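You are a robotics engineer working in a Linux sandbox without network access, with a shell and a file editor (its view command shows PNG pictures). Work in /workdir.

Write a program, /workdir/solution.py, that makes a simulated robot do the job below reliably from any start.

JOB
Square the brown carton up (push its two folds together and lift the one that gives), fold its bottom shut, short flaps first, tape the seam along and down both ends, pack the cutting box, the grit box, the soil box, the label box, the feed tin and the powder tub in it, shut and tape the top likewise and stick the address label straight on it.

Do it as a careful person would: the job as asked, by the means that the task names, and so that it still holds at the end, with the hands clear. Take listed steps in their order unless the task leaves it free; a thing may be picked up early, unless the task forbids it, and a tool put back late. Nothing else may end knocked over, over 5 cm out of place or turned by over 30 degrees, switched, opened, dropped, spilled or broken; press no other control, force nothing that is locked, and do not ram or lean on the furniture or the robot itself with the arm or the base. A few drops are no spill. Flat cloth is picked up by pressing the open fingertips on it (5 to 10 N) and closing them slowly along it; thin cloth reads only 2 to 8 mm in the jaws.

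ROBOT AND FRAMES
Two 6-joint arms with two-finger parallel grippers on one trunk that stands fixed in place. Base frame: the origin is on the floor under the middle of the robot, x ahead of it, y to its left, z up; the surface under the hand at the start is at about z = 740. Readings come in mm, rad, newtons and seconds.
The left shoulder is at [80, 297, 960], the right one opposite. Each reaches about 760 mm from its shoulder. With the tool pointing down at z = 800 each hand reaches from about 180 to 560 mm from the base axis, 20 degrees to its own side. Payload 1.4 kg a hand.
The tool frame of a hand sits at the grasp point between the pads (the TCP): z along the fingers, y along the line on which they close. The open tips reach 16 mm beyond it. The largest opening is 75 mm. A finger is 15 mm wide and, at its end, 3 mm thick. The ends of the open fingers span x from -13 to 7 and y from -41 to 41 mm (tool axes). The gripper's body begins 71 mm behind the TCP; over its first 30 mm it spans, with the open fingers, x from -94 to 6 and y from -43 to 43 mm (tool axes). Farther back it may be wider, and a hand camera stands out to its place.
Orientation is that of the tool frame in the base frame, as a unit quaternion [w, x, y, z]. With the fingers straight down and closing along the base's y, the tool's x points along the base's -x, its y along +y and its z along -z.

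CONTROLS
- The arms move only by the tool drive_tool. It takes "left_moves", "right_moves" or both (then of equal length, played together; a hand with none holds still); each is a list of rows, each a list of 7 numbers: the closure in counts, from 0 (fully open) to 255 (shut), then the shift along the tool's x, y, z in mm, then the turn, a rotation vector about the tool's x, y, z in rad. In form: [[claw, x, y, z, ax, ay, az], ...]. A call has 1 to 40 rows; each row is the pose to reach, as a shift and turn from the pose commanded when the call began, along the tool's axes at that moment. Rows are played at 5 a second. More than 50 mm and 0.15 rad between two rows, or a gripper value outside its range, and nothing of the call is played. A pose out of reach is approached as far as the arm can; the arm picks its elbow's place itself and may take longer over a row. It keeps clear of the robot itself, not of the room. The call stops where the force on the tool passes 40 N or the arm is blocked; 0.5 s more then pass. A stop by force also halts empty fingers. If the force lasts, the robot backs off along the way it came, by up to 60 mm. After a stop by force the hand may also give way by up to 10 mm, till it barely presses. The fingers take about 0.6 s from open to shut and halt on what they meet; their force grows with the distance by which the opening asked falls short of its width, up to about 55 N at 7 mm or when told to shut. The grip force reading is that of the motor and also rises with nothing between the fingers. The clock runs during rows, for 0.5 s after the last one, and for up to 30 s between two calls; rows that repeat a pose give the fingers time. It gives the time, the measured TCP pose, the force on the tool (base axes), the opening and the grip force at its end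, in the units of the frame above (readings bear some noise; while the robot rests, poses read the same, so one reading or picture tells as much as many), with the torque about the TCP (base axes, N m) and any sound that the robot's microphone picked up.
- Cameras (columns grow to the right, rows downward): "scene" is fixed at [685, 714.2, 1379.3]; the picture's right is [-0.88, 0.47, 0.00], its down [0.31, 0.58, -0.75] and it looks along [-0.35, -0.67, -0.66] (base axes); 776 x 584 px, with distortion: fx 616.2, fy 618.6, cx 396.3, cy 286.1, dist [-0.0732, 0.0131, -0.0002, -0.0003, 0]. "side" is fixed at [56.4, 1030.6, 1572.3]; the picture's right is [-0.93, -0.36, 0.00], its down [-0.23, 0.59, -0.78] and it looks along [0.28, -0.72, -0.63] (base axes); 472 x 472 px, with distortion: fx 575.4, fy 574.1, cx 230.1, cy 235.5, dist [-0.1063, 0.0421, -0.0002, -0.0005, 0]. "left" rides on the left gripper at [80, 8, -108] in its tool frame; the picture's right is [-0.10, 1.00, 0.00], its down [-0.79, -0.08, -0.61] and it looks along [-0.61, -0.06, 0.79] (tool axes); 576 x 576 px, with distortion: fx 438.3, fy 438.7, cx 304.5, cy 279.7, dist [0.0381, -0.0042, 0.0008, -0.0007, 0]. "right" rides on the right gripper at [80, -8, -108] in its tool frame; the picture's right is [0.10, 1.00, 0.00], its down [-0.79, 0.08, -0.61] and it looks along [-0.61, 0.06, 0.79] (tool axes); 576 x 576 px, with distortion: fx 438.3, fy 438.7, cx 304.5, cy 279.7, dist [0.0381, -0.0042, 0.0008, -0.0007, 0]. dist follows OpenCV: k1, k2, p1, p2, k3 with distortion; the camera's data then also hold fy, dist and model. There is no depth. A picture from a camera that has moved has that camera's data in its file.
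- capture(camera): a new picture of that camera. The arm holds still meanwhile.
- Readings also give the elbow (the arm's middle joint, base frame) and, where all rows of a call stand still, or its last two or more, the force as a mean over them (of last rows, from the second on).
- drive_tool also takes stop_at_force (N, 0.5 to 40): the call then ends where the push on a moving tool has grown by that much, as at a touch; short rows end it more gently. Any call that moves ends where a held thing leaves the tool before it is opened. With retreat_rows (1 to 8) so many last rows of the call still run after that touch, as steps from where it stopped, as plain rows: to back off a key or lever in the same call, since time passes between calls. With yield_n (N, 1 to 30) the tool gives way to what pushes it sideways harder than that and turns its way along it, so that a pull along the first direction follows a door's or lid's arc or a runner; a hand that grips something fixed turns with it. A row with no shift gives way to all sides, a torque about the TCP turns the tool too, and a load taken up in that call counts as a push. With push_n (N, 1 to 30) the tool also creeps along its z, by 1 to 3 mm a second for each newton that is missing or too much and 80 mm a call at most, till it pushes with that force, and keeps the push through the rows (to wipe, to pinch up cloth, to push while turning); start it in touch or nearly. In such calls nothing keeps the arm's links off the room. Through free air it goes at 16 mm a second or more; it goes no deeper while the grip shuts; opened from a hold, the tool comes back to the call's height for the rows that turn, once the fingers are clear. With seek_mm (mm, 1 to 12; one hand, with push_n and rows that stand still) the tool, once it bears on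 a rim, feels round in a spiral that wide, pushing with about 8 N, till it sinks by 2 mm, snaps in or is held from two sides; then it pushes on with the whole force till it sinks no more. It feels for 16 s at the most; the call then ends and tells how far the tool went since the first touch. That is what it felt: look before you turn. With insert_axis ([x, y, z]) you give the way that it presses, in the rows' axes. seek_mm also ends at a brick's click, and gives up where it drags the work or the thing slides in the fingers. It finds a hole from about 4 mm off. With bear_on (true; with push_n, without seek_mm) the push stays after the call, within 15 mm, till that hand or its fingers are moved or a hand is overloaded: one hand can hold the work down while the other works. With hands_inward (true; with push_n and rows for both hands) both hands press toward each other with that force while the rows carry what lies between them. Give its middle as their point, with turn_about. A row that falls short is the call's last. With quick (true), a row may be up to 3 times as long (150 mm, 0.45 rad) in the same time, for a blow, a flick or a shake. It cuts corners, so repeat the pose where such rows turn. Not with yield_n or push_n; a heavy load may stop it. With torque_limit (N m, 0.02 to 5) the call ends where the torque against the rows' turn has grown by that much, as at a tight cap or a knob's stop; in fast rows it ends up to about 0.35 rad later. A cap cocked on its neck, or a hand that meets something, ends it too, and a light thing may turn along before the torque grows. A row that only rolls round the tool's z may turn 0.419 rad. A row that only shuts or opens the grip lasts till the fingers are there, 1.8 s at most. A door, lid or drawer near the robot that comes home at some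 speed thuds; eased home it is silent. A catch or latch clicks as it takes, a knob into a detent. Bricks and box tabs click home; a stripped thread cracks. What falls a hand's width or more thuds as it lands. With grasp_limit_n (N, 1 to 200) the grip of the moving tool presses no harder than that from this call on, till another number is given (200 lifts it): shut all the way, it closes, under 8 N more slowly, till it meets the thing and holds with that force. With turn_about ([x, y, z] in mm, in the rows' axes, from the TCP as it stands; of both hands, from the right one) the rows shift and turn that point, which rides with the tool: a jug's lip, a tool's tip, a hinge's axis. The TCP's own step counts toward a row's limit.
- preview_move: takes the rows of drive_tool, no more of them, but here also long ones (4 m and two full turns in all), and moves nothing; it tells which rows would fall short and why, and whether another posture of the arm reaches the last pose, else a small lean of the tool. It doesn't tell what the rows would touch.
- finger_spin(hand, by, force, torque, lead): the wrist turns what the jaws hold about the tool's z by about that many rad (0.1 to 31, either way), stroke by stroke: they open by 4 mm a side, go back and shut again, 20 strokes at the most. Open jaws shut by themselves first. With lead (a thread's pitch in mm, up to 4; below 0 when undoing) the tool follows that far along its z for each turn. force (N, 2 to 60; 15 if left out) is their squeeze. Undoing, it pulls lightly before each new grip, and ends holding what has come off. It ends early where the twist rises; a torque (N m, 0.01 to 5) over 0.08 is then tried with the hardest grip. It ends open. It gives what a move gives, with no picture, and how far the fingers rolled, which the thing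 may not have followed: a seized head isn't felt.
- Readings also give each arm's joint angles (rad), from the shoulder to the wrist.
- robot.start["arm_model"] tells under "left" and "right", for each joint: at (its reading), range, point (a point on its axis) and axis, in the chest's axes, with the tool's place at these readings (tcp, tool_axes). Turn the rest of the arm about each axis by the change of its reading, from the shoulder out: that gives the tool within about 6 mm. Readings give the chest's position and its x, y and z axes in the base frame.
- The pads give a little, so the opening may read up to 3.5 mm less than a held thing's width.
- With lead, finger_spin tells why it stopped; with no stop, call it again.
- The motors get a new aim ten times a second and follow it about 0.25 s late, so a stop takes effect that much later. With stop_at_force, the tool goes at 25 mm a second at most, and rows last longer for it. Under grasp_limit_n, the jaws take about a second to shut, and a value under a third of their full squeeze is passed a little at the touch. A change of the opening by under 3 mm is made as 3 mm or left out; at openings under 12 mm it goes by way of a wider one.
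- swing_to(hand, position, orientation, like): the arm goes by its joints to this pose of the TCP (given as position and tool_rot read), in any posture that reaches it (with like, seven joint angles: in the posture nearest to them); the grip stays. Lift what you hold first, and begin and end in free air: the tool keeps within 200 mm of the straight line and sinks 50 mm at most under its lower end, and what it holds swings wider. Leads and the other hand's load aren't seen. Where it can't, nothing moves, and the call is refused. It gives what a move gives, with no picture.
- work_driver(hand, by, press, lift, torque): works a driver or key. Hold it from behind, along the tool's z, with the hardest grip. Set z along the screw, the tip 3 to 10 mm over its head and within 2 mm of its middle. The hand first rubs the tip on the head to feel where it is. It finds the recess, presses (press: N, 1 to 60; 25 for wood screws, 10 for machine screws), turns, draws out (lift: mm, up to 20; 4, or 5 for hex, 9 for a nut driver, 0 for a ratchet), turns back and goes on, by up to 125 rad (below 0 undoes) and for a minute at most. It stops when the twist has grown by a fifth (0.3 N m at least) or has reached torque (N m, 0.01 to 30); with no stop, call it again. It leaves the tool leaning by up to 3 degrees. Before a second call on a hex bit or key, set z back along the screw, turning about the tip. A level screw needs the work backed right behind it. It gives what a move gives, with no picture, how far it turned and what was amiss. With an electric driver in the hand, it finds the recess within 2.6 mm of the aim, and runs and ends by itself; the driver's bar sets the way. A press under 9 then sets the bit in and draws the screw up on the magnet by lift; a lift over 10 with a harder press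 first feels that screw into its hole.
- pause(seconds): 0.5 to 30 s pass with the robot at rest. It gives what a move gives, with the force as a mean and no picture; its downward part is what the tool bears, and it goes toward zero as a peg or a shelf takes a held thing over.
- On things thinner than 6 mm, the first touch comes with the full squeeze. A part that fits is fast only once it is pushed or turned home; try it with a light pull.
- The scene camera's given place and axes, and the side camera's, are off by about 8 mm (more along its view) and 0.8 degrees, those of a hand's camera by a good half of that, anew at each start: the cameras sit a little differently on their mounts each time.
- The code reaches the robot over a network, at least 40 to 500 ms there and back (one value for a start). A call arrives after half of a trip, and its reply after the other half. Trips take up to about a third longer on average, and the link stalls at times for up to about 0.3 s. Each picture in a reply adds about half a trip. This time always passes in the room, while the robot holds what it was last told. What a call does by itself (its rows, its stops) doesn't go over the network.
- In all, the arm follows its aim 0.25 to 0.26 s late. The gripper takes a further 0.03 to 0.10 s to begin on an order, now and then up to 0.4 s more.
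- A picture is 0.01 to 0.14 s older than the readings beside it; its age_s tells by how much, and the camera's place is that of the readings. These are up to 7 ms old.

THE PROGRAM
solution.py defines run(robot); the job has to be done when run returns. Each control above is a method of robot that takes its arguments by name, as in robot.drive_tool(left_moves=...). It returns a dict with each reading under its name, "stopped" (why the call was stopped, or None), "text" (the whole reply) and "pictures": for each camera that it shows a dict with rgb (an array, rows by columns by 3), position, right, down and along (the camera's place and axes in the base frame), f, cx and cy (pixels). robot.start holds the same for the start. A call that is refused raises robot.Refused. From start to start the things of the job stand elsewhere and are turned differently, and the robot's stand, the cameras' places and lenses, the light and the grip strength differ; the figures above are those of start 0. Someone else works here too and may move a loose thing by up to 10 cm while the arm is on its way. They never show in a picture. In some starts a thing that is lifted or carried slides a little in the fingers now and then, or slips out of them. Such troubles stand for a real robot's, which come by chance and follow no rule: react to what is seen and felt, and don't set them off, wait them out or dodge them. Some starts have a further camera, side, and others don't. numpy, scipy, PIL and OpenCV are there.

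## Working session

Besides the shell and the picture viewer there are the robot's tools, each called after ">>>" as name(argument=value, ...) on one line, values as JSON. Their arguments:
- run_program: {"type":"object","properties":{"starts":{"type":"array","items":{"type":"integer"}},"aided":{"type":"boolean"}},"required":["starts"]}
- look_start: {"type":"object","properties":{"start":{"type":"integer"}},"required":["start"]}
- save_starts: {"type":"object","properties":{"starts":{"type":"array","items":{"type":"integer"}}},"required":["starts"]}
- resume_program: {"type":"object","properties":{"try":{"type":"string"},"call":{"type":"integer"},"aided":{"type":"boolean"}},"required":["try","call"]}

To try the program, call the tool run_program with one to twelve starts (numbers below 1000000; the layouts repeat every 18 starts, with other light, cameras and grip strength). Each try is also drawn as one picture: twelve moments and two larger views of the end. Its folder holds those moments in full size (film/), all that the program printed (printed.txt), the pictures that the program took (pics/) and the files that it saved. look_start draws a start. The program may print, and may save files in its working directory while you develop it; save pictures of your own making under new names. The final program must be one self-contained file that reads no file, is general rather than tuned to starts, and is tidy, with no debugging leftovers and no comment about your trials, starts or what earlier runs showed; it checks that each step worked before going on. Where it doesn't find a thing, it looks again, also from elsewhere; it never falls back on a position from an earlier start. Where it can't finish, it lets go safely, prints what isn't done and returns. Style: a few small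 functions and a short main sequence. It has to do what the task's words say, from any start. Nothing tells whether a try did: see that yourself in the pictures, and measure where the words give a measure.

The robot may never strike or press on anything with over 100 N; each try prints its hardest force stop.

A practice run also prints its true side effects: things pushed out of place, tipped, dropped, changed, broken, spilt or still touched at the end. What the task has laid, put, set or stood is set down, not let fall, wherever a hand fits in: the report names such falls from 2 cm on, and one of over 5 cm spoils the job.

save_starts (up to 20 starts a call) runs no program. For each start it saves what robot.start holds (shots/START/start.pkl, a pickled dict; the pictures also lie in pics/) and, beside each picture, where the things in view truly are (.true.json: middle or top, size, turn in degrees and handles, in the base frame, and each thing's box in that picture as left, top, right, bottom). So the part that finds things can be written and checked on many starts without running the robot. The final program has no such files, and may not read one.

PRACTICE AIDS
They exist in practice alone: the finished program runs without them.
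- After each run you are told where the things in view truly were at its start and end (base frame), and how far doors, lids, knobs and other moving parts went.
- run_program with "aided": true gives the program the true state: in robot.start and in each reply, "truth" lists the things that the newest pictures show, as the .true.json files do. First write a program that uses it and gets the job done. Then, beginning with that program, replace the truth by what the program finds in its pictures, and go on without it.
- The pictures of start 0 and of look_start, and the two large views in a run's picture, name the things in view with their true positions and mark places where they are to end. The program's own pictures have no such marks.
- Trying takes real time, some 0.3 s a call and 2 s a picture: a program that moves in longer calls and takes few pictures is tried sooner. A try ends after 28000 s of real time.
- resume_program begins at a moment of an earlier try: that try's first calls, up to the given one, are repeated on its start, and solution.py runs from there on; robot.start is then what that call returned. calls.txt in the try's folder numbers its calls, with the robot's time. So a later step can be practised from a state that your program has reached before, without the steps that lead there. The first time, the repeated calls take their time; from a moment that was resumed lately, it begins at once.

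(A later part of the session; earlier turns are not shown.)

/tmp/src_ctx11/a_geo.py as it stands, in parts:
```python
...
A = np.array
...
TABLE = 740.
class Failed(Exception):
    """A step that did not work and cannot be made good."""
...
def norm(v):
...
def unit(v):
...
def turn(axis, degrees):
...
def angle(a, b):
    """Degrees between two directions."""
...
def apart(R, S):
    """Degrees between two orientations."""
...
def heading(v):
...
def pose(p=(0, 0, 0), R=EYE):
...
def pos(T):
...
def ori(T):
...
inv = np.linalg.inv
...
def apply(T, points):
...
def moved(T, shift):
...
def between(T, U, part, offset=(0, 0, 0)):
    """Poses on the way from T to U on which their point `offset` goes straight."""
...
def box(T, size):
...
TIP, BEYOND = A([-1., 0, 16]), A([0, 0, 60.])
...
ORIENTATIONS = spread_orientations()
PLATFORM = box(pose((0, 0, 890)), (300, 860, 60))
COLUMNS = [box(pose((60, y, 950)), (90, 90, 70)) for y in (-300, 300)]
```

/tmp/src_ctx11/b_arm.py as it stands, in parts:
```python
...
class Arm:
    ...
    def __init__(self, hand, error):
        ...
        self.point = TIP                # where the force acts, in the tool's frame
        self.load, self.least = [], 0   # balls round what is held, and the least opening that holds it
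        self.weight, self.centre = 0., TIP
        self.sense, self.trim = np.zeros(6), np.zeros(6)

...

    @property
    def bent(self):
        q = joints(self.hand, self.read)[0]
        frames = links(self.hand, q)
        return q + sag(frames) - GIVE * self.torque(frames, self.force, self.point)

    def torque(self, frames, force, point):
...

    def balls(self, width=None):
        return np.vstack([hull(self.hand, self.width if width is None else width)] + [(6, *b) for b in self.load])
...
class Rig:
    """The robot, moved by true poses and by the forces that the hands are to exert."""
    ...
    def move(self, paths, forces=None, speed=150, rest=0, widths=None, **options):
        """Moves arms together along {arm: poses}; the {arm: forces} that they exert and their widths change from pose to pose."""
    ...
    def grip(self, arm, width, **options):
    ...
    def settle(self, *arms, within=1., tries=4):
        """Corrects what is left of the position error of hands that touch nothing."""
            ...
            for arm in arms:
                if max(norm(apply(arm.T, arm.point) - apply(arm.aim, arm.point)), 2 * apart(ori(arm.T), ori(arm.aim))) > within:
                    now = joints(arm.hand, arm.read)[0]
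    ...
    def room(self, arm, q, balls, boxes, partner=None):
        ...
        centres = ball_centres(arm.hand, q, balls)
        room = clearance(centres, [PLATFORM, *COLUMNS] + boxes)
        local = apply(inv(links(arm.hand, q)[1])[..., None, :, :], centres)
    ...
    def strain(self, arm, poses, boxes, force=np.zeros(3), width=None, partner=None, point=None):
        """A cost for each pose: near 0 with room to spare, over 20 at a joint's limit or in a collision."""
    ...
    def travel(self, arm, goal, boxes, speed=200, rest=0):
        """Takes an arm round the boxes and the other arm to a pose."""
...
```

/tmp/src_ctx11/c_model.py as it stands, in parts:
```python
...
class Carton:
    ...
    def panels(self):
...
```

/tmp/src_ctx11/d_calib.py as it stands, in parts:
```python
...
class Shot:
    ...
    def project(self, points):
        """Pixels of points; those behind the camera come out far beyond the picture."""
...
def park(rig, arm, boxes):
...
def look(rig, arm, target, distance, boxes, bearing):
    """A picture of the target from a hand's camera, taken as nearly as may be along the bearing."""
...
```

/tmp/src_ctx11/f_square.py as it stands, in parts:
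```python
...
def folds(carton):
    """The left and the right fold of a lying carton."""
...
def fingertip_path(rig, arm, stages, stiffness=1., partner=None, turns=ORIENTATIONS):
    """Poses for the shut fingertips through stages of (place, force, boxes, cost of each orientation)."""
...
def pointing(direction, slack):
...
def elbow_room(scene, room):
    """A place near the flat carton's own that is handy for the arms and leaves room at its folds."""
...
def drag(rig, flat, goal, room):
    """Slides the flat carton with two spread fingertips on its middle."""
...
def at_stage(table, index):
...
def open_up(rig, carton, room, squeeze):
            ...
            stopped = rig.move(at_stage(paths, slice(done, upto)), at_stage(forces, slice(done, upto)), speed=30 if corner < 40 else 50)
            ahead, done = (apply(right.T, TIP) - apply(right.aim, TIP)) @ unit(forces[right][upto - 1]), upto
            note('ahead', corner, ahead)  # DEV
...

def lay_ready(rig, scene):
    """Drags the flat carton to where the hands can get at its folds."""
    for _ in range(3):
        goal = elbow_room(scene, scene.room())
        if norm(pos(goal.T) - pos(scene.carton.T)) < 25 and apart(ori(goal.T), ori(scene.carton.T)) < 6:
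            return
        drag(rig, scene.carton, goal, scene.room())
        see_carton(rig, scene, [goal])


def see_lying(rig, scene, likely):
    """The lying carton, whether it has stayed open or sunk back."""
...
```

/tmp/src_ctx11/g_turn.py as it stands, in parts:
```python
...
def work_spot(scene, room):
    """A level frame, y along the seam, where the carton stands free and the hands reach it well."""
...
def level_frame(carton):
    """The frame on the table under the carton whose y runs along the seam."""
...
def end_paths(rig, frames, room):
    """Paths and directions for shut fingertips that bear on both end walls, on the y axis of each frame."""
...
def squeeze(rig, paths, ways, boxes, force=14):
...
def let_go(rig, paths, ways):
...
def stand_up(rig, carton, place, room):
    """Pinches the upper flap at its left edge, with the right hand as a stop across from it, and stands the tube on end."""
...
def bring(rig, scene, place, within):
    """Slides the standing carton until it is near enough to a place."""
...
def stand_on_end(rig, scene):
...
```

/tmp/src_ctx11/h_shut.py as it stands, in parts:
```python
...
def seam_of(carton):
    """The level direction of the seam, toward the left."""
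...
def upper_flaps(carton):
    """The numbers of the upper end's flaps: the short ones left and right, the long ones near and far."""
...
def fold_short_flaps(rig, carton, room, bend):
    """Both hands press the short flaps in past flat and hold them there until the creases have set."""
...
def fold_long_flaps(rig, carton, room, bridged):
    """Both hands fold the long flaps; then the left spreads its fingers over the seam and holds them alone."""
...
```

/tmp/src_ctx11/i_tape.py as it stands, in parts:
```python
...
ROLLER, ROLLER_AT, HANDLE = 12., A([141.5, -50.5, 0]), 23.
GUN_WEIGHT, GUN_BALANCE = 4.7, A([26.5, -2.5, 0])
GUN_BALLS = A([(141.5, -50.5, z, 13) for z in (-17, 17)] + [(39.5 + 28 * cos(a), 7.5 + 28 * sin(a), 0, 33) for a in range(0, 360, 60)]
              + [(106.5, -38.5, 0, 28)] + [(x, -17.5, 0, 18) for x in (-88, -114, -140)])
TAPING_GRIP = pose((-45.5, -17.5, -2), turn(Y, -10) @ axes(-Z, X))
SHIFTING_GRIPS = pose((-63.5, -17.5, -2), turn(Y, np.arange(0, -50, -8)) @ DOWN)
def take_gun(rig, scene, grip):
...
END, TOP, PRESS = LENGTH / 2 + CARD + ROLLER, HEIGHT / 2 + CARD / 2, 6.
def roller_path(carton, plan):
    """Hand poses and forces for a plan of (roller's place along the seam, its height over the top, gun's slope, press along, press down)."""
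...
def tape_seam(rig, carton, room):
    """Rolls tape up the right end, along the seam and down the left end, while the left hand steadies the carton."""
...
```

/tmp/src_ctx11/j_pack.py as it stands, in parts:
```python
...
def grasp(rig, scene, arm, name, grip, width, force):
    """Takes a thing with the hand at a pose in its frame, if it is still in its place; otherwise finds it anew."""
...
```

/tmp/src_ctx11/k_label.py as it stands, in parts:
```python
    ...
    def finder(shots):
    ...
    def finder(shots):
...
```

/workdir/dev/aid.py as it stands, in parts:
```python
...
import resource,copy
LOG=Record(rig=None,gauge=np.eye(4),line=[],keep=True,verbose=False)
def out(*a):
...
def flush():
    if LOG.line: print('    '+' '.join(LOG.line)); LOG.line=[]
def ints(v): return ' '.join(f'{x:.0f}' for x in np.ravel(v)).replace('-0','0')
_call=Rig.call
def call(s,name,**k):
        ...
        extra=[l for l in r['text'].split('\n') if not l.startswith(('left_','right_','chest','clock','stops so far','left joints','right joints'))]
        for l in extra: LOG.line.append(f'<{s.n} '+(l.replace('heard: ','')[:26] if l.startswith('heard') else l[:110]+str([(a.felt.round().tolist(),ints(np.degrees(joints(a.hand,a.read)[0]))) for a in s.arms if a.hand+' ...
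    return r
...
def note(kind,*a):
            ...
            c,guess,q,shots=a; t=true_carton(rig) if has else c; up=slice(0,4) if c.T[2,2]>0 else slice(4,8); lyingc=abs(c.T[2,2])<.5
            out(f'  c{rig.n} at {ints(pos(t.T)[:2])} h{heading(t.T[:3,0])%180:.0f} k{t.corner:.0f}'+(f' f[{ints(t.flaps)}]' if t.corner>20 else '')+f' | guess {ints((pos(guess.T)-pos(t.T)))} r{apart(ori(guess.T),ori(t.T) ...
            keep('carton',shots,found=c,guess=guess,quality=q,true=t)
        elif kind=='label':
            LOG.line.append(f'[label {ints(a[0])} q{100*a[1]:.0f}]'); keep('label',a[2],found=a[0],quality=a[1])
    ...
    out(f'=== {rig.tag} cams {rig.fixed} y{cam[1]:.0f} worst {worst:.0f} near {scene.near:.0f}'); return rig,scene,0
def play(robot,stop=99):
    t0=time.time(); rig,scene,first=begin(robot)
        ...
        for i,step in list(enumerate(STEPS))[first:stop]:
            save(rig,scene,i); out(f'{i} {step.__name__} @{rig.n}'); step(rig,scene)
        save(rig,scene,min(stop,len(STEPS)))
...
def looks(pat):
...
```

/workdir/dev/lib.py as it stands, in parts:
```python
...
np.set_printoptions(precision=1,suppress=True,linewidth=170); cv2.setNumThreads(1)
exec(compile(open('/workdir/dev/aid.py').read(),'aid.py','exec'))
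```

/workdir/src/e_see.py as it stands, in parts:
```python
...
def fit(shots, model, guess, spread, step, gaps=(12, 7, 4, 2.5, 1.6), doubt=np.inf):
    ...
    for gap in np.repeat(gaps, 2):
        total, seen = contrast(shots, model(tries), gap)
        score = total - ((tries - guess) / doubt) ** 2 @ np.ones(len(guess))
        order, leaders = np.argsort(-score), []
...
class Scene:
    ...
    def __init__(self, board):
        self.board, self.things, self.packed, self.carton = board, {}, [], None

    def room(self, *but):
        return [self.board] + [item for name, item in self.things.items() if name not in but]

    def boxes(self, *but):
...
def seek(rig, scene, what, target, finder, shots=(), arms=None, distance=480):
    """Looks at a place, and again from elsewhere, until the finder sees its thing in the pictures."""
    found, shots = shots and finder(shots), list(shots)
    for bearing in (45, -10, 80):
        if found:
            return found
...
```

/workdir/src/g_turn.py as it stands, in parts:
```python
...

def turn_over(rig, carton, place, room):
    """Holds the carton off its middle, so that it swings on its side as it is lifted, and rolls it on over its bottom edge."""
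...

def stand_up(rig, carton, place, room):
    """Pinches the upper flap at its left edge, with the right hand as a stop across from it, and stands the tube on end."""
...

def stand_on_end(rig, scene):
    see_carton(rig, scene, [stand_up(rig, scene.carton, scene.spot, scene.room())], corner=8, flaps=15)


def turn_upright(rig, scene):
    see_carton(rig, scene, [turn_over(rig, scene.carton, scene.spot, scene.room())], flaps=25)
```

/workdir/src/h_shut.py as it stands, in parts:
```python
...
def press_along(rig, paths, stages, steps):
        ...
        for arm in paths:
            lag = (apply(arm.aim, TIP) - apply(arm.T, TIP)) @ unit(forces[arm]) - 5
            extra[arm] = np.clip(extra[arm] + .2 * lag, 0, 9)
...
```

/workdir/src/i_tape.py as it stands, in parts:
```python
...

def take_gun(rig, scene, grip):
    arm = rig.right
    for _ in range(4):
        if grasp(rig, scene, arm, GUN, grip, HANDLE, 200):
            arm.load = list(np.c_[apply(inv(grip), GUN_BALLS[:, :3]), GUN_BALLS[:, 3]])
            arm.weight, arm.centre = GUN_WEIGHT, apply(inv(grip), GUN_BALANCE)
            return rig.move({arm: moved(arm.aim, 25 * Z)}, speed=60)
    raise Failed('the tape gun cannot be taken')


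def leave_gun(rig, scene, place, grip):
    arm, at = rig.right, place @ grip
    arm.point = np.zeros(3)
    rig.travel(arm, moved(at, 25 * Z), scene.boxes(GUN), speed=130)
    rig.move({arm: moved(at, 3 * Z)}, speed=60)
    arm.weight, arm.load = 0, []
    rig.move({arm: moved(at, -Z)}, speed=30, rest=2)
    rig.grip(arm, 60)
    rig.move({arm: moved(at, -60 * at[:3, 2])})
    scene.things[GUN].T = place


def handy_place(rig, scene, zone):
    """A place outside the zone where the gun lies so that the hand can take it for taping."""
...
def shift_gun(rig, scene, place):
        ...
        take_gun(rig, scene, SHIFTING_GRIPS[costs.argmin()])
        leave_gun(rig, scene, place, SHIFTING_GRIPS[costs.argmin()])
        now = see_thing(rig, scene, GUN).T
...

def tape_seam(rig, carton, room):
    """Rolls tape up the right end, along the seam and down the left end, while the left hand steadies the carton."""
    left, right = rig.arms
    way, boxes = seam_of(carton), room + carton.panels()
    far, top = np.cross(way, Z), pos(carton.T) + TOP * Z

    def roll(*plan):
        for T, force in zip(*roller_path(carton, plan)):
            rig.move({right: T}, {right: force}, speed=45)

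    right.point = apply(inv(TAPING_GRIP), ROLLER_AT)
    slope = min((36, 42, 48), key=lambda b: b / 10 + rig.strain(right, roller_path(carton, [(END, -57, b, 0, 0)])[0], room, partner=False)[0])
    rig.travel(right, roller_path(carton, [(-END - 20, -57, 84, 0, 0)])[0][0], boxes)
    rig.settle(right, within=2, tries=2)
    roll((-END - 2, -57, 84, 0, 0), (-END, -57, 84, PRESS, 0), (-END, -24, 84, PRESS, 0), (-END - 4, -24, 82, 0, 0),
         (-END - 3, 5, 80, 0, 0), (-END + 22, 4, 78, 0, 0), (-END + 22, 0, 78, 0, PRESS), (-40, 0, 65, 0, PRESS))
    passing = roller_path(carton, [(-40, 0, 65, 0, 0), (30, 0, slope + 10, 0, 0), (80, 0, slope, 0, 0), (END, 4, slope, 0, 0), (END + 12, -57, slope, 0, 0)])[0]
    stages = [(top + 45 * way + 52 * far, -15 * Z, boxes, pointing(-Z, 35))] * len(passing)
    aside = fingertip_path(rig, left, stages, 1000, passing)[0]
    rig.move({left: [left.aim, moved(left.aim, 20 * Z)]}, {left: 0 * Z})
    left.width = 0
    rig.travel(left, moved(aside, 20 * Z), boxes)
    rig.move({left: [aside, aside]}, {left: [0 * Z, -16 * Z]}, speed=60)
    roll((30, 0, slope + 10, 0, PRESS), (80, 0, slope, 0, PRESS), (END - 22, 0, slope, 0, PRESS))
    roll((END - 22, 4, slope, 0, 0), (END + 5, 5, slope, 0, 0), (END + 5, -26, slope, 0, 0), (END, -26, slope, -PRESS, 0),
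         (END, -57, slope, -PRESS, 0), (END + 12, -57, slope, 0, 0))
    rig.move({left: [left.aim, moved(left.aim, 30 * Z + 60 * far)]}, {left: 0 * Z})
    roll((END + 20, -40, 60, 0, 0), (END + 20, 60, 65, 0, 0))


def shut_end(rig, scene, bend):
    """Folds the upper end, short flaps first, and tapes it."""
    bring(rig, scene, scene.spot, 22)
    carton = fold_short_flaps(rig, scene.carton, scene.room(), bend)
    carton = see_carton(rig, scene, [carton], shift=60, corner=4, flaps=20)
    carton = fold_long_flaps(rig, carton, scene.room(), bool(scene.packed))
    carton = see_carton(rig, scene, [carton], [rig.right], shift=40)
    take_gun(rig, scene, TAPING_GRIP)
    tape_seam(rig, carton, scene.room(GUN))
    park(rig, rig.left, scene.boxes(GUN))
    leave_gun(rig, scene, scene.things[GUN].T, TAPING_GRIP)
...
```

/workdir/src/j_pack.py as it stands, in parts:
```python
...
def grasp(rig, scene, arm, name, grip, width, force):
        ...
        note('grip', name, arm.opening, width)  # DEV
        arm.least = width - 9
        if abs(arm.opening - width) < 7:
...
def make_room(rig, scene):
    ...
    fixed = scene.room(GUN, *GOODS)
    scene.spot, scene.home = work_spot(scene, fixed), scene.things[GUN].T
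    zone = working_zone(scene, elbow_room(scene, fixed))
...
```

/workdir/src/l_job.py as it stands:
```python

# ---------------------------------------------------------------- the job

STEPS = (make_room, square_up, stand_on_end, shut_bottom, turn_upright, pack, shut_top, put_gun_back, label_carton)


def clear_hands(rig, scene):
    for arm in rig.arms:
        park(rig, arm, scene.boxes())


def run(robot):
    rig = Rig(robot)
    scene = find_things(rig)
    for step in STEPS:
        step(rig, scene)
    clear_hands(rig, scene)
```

```bash
cd /workdir; python3 - <<'E'
import sys; sys.path.insert(0,'dev')
from ed import *
sub('a_geo.py','''PLATFORM = box(pose((0, 0, 890)), (300, 860, 60))
COLUMNS = [box(pose((60, y, 950)), (90, 90, 70)) for y in (-300, 300)]''','''BODY = [box(pose(middle), size) for middle, size in (((0, 0, 890), (300, 860, 60)), ((0, 0, 800), (336, 500, 100)), ((0, 0, 1250), (120, 100, 700)),
                                                     ((60, 300, 950), (90, 90, 70)), ((60, -300, 950), (90, 90, 70)))]''')
sub('b_arm.py','[PLATFORM, *COLUMNS] + boxes','BODY + boxes')
sub('b_arm.py','''        self.load, self.least = [], 0   # balls round what is held, and the least opening that holds it
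''','''        self.load, self.least = [], 0   # balls round what is held, and the least opening that holds it
        self.hold = None                # the hand's pose in the frame of what it holds
''')
sub('e_see.py','''        total, seen = contrast(shots, model(tries), gap)
        score''','''        total, seen = np.hstack([contrast(shots, model(some), gap) for some in np.array_split(tries, len(tries) // 3000 + 1)])
        score''')
sub('e_see.py','''        self.board, self.things, self.packed, self.carton = board, {}, [], None
''','''        self.board, self.things, self.packed, self.carton = board, {}, [], None
        self.shots = []         # the newest pictures
        self.spot = None        # where the carton is to stand
        self.home = None        # where the tape gun belongs
''')
sub('e_see.py','''    found, shots = shots and finder(shots), list(shots)
''','''    found, shots = shots and finder(shots), list(shots)
    scene.shots = shots
''')
swap('f_square.py','def lay_ready','def see_lying','''def lay_ready(rig, scene):
    """Drags the flat carton to where the hands can get at its folds."""
    for slack in (6, 12, 20):
        goal = elbow_room(scene, scene.room())
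        if norm(pos(goal.T) - pos(scene.carton.T)) < 25 and apart(ori(goal.T), ori(scene.carton.T)) < slack:
            return
        drag(rig, scene.carton, goal, scene.room())
        see_carton(rig, scene, [goal])


''')
swap('g_turn.py','def turn_over','def stand_up','''def rolled(carton, degrees):
    """The carton turned head over heels about its seam."""
    return resting(carton.but(T=pose(pos(carton.T), turn(seam_of(carton), degrees) @ ori(carton.T))))


def turn_over(rig, carton, place, room):
    """Holds the carton off its middle, so that it swings on its side as it is lifted, and rolls it on over its bottom edge."""
    plan = A([(0, -66, 108, 0), (.2, -50, 150, 0), (.5, -30, 196, 0), (.5, -26, 167, 3), (.5, 20, 173, 3), (.6, 90, 158, 2), (.8, 85, 120, 0), (1, 66, 80, 0)])
    degrees = 180 if carton.T[2, 2] > .5 else 90 * np.sign(carton.T[0, 2])
    if degrees < 180:
        plan = np.vstack([(.5, -28, 154, 0), plan[4:]]) * (2, degrees / 90, 1, 1) - (1, 0, 0, 0)
    frames = between(level_frame(carton), place, plan[:, 0])
    paths, ways = end_paths(rig, frames @ pose(plan[:, 1:2] * X + (TABLE + plan[:, 2:3]) * Z), room)
    forces = {arm: 14 * way - plan[:, 3:] * Z for arm, way in ways.items()}
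    squeeze(rig, paths, ways, room + carton.panels())
    for i in range(1, len(plan)):
        rig.move(at_stage(paths, i), at_stage(forces, i), speed=50)
    let_go(rig, paths, ways)
    return rolled(carton.but(T=place @ inv(frames[0]) @ carton.T), degrees)


''')
swap('g_turn.py','def stand_on_end',None,'''def stand_on_end(rig, scene):
    """stand the carton on end"""
    if see_carton(rig, scene, [stand_up(rig, scene.carton, scene.spot, scene.room()), scene.carton], corner=8, flaps=15).T[2, 2] < .5:
        raise Failed('the carton still lies on its side')


def turn_upright(rig, scene):
    """turn the carton upright"""
    turned = turn_over(rig, scene.carton, scene.spot, scene.room())
    if see_carton(rig, scene, [rolled(turned, degrees) for degrees in (0, -90, 90, 180)], flaps=25).T[2, 2] > -.5:
        raise Failed('the carton does not come upright')
''')
swap('i_tape.py','def take_gun','def handy_place','''def take_gun(rig, scene, grip):
    arm = rig.right
    if not any(grasp(rig, scene, arm, GUN, grip, HANDLE, 200) for _ in range(4)):
        raise Failed('the tape gun cannot be taken')
    arm.load = list(np.c_[apply(inv(grip), GUN_BALLS[:, :3]), GUN_BALLS[:, 3]])
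    arm.weight, arm.centre = GUN_WEIGHT, apply(inv(grip), GUN_BALANCE)
    scene.home = scene.things[GUN].T if scene.home is None else scene.home
    rig.move({arm: moved(arm.aim, 25 * Z)}, speed=60)


def leave_gun(rig, scene, place):
    arm, at = rig.right, place @ rig.right.hold
    arm.point = np.zeros(3)
    rig.travel(arm, moved(at, 25 * Z), scene.boxes(GUN), speed=130)
    rig.move({arm: moved(at, 3 * Z)}, speed=60)
    arm.weight, arm.load = 0, []
    rig.move({arm: moved(at, -Z)}, speed=30, rest=2)
    rig.grip(arm, 60)
    rig.move({arm: moved(at, -60 * at[:3, 2])})
    scene.things[GUN].T = place


''')
sub('i_tape.py','leave_gun(rig, scene, place, SHIFTING_GRIPS[costs.argmin()])','leave_gun(rig, scene, place)')
sub('j_pack.py','arm.least = width - 9','arm.least, arm.hold = width - 9, grip')
sub('j_pack.py','scene.spot, scene.home = work_spot(scene, fixed), scene.things[GUN].T','scene.spot = work_spot(scene, fixed)')
sub('b_arm.py','''    def balls(self, width=None):''','''    @property
    def ahead(self):
        """How far the point on which the force acts lies from its aim."""
        return apply(self.T, self.point) - apply(self.aim, self.point)

    def balls(self, width=None):''')
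sub('b_arm.py','norm(apply(arm.T, arm.point) - apply(arm.aim, arm.point))','norm(arm.ahead)')
sub('f_square.py','(apply(right.T, TIP) - apply(right.aim, TIP)) @','right.ahead @')
sub('h_shut.py','lag = (apply(arm.aim, TIP) - apply(arm.T, TIP)) @ unit(forces[arm]) - 5','lag = -arm.ahead @ unit(forces[arm]) - 5')
swap('i_tape.py','def tape_seam',None,'''def tape_seam(rig, carton, room):
    """Rolls tape up the right end, along the seam and down the left end, while the left hand steadies the carton."""
    left, right = rig.arms
    way, boxes = seam_of(carton), room + carton.panels()
    far, top = np.cross(way, Z), pos(carton.T) + TOP * Z

    def roll(*plan):
        for T, force in zip(*roller_path(carton, plan)):
            rig.move({right: T}, {right: force}, speed=45)

    right.point = apply(inv(TAPING_GRIP), ROLLER_AT)
    slope = min((36, 42, 48), key=lambda b: b / 10 + rig.strain(right, roller_path(carton, [(END, -57, b, 0, 0)])[0], room, partner=False)[0])
    rig.travel(right, roller_path(carton, [(-END - 20, -57, 84, 0, 0)])[0][0], boxes)
    rig.settle(right, within=2, tries=2)
    roll((-END - 2, -57, 84, 0, 0), (-END, -57, 84, PRESS, 0), (-END, -24, 84, PRESS, 0))
    note('wall', right.ahead @ way)  # DEV
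    carton = carton.but(T=moved(carton.T, right.ahead @ way * way))
    roll((-END - 4, -24, 82, 0, 0), (-END - 3, 5, 80, 0, 0), (-END + 28, 4, 78, 0, 0), (-END + 28, 0, 78, 0, PRESS), (-40, 0, 65, 0, PRESS))
    passing = roller_path(carton, [(-40, 0, 65, 0, 0), (30, 0, slope + 10, 0, 0), (80, 0, slope, 0, 0), (END, 4, slope, 0, 0), (END + 12, -57, slope, 0, 0)])[0]
    stages = [(top + 45 * way + 52 * far, -15 * Z, boxes, pointing(-Z, 35))] * len(passing)
    aside = fingertip_path(rig, left, stages, 1000, passing)[0]
    rig.move({left: [left.aim, moved(left.aim, 20 * Z)]}, {left: 0 * Z})
    left.width = 0
    rig.travel(left, moved(aside, 20 * Z), boxes)
    rig.move({left: [aside, aside]}, {left: [0 * Z, -16 * Z]}, speed=60)
    roll((30, 0, slope + 10, 0, PRESS), (80, 0, slope, 0, PRESS), (END - 26, 0, slope, 0, PRESS))
    roll((END - 26, 4, slope, 0, 0), (END + 6, 5, slope, 0, 0), (END + 6, -26, slope, 0, 0), (END, -26, slope, -PRESS, 0), (END, -57, slope, -PRESS, 0))
    note('wall', right.ahead @ way, right.ahead[2])  # DEV
    roll((END + 12, -57, slope, 0, 0))
    rig.move({left: [left.aim, moved(left.aim, 30 * Z + 60 * far)]}, {left: 0 * Z})
    roll((END + 20, -40, 60, 0, 0), (END + 20, 60, 65, 0, 0))


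def taped(shots, carton):
    """Whether tape is seen on both sides of the seam, all along it and down both ends."""
    way = seam_of(carton)
    spots = [(run * way + TOP * Z, Z) for run in range(-105, 106, 42)] + [(side * (END - ROLLER) * way + (TOP - 25) * Z, side * way) for side in (-1, 1)]
    best = np.zeros((len(spots), 2))
    for i, (spot, out) in enumerate(spots):
        points = pos(carton.T) + spot + np.outer((-8, 8), np.cross(way, Z))
        for shot in shots:
            if angle(pos(shot.T) - points[0], out) < 75:
                best[i] = np.maximum(best[i], ndimage.map_coordinates(colour_map(shot, 'tape'), shot.project(points).T[::-1], order=1))
    note('tape', best, carton, shots)  # DEV
    return best.min() > .4


def fold_in(rig, scene):
    """fold the short flaps"""
    bring(rig, scene, scene.spot, 22)
    see_carton(rig, scene, [fold_short_flaps(rig, scene.carton, scene.room(), 122 if scene.packed else 150)], flaps=20)


def seal(rig, scene):
    """fold the long flaps and tape the seam"""
    bridged = bool(scene.packed) and scene.carton.flaps[upper_flaps(scene.carton)[1]].max() < 20
    carton = see_carton(rig, scene, [fold_long_flaps(rig, scene.carton, scene.room(), bridged)], [rig.right], shift=40)
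    take_gun(rig, scene, TAPING_GRIP)
    tape_seam(rig, carton, scene.room(GUN))
    park(rig, rig.left, scene.boxes(GUN))
    leave_gun(rig, scene, scene.things[GUN].T)
    carton = see_carton(rig, scene)
    right_end = pos(carton.T) - LENGTH / 2 * seam_of(carton)
    shots = scene.shots + [look(rig, rig.right, right_end, 300, scene.boxes(), 120)]
    seek(rig, scene, 'tape', pos(carton.T), lambda shots: taped(shots, carton), shots)
''')
open('src/l_job.py','w').write('''

# ---------------------------------------------------------------- the job

STEPS = (make_room, square_up, stand_on_end, fold_in, seal, turn_upright, pack, fold_in, seal, put_gun_back, label_carton)


def clear_hands(rig, scene):
    """Takes both hands off the work, lays the gun down if it is held, and parks the arms."""
    for arm in rig.arms:
        if arm.force.any():
            rig.move({arm: [arm.aim, moved(arm.aim, 30 * Z - 30 * arm.aim[:3, 2])]}, {arm: 0 * Z}, speed=80)
    if rig.right.weight == GUN_WEIGHT:
        leave_gun(rig, scene, scene.things[GUN].T)
    for arm in rig.arms:
        park(rig, arm, scene.boxes())


def persist(rig, scene, step):
    """Does a step; if it fails, clears the hands and begins it again."""
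    for tries_left in (2, 1, 0):
        try:
            return step(rig, scene)
        except (Failed, rig.robot.Refused) as trouble:
            print('Trouble:', trouble)
            clear_hands(rig, scene)
            if not tries_left:
                raise


def run(robot):
    rig, todo = Rig(robot), list(STEPS)
    try:
        scene = find_things(rig)
        while todo:
            persist(rig, scene, todo[0])
            todo.pop(0)
        clear_hands(rig, scene)
    except (Failed, robot.Refused) as trouble:
        print(f'Given up because {trouble}. Not done:', ', '.join(step.__name__.replace('_', ' ') for step in todo))
''')
sub('g_turn.py','''    """stand the carton on end"""\n''','')
sub('g_turn.py','''    """turn the carton upright"""\n''','')
sub('i_tape.py','"""fold the short flaps"""','"""Folds the short flaps of the upper end."""')
sub('i_tape.py','"""fold the long flaps and tape the seam"""','"""Folds the long flaps of the upper end and tapes them."""')
sub('/workdir/dev/aid.py',"out(f'{i} {step.__name__} @{rig.n}'); step(rig,scene)","out(f'{i} {step.__name__} @{rig.n}'); persist(rig,scene,step) if retry else step(rig,scene)")
sub('/workdir/dev/aid.py',"def play(robot,stop=99):","def play(robot,stop=99,retry=True):")
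sub('/workdir/dev/aid.py',"        elif kind=='label':","""        elif kind=='tape':
            LOG.line.append(f'[tape '+' '.join(''.join(str(min(9,int(10*v))) for v in r) for r in a[0])+']'); keep('tape',a[2],carton=a[1])
        elif kind=='label':""")
sub('/workdir/dev/aid.py',"        for l in extra: LOG","        for l in [l for l in extra if l!='heard: rip']: LOG")
sub('/workdir/dev/aid.py',"""            out(f'  c{rig.n} at""","""            e=norm(pos(c.T)-pos(t.T))>4 or apart(ori(c.T),ori(t.T))>1.5 or q<.55; g=norm(pos(guess.T)-pos(t.T))>9 or apart(ori(guess.T),ori(t.T))>4
            if not(e or g or LOG.verbose or not has): LOG.line.append(f'c{rig.n}'+(f'({ints(pos(t.T)[:2])} h{heading(t.T[:3,0])%180:.0f} k{t.corner:.0f}'+('' if lyingc else f' f{ints(t.flaps[up])}')+')' if abs(t.flaps-LOG.flaps).max()>6 or abs(t.corner-LOG.corner)>6 else '')); LOG.flaps,LOG.corner=t.flaps,t.corner
            else: out(f'  c{rig.n} at""")
sub('/workdir/dev/aid.py',"verbose=False)","verbose=False,flaps=0,corner=0)")
sub('/workdir/dev/aid.py',"def ints(v)","""import builtins
def print(*a,**k):
    if LOG.line: l=LOG.line; LOG.line=[]; builtins.print('    '+' '.join(l))
    builtins.print(*a,**k)
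def ints(v)""")
sub('/workdir/dev/aid.py',"    if LOG.line: print('    '+' '.join(LOG.line)); LOG.line=[]\nimport","    if LOG.line: builtins.print('    '+' '.join(LOG.line)); LOG.line=[]\nimport")
E
cat > dev/exp.py <<'E'
from lib import *
def run(robot): play(robot,retry=False)
E
rm -f dev/log* pics/a.png dev/states/*; cd dev; python3 t17.py 0 9 | cut -c1-150; python3 - <<'E'
from lib import *
import lib
lib.note=lambda k,*a: print(' '.join(''.join(str(min(9,int(10*v))) for v in r) for r in a[0]))
for p in ('02-4418_0211','03-515_0220','04-2274_0228','05-1048_0257','05-1048_0212'):
    for d in looks(p+'_carton'): print(p,taped(d.shots,d.true))
E
```

```text
00-6850_0080 k2 old -1 0 -1 r0 q13 | new 0 -1 -1 r0.0 k0 f[0 0 0 0] q79 t0.9
01-5940_0113 k2 old 0 -2 -1 r0 q12 | new 0 -2 -1 r0.1 k0 f[0 0 0 0] q80 t0.8
02-4418_0148 k88 old 3 -2 0 r0 q9 | new 3 0 0 r0.4 k1 f[3 -1 1 3] q67 t1.8
03-515_0158 k88 old -1 -1 0 r0 q13 | new 1 -1 0 r0.3 k0 f[-11 -1 0 2] q79 t1.9
04-2274_0166 k88 old 2 -1 0 r1 q13 | new 2 0 0 r0.1 k-0 f[11 0 1 1] q80 t1.8
05-1048_0114 k2 old 0 1 -1 r0 q11 | new -1 1 -1 r0.1 k0 f[0 0 0 0] q68 t0.9
05-1048_0326 k92 old -7 -2 13 r4 q7 | new 2 0 0 r0.2 k-0 f[0 3 1 2] q77 t1.8
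99 99 99 94 00 00 99 00
02-4418_0211 False
99 99 99 00 00 00 99 00
03-515_0220 False
99 99 99 99 99 99 00 99
04-2274_0228 False
99 99 99 99 99 99 00 99
05-1048_0257 False
00 00 00 00 00 00 00 00
05-1048_0212 False
```

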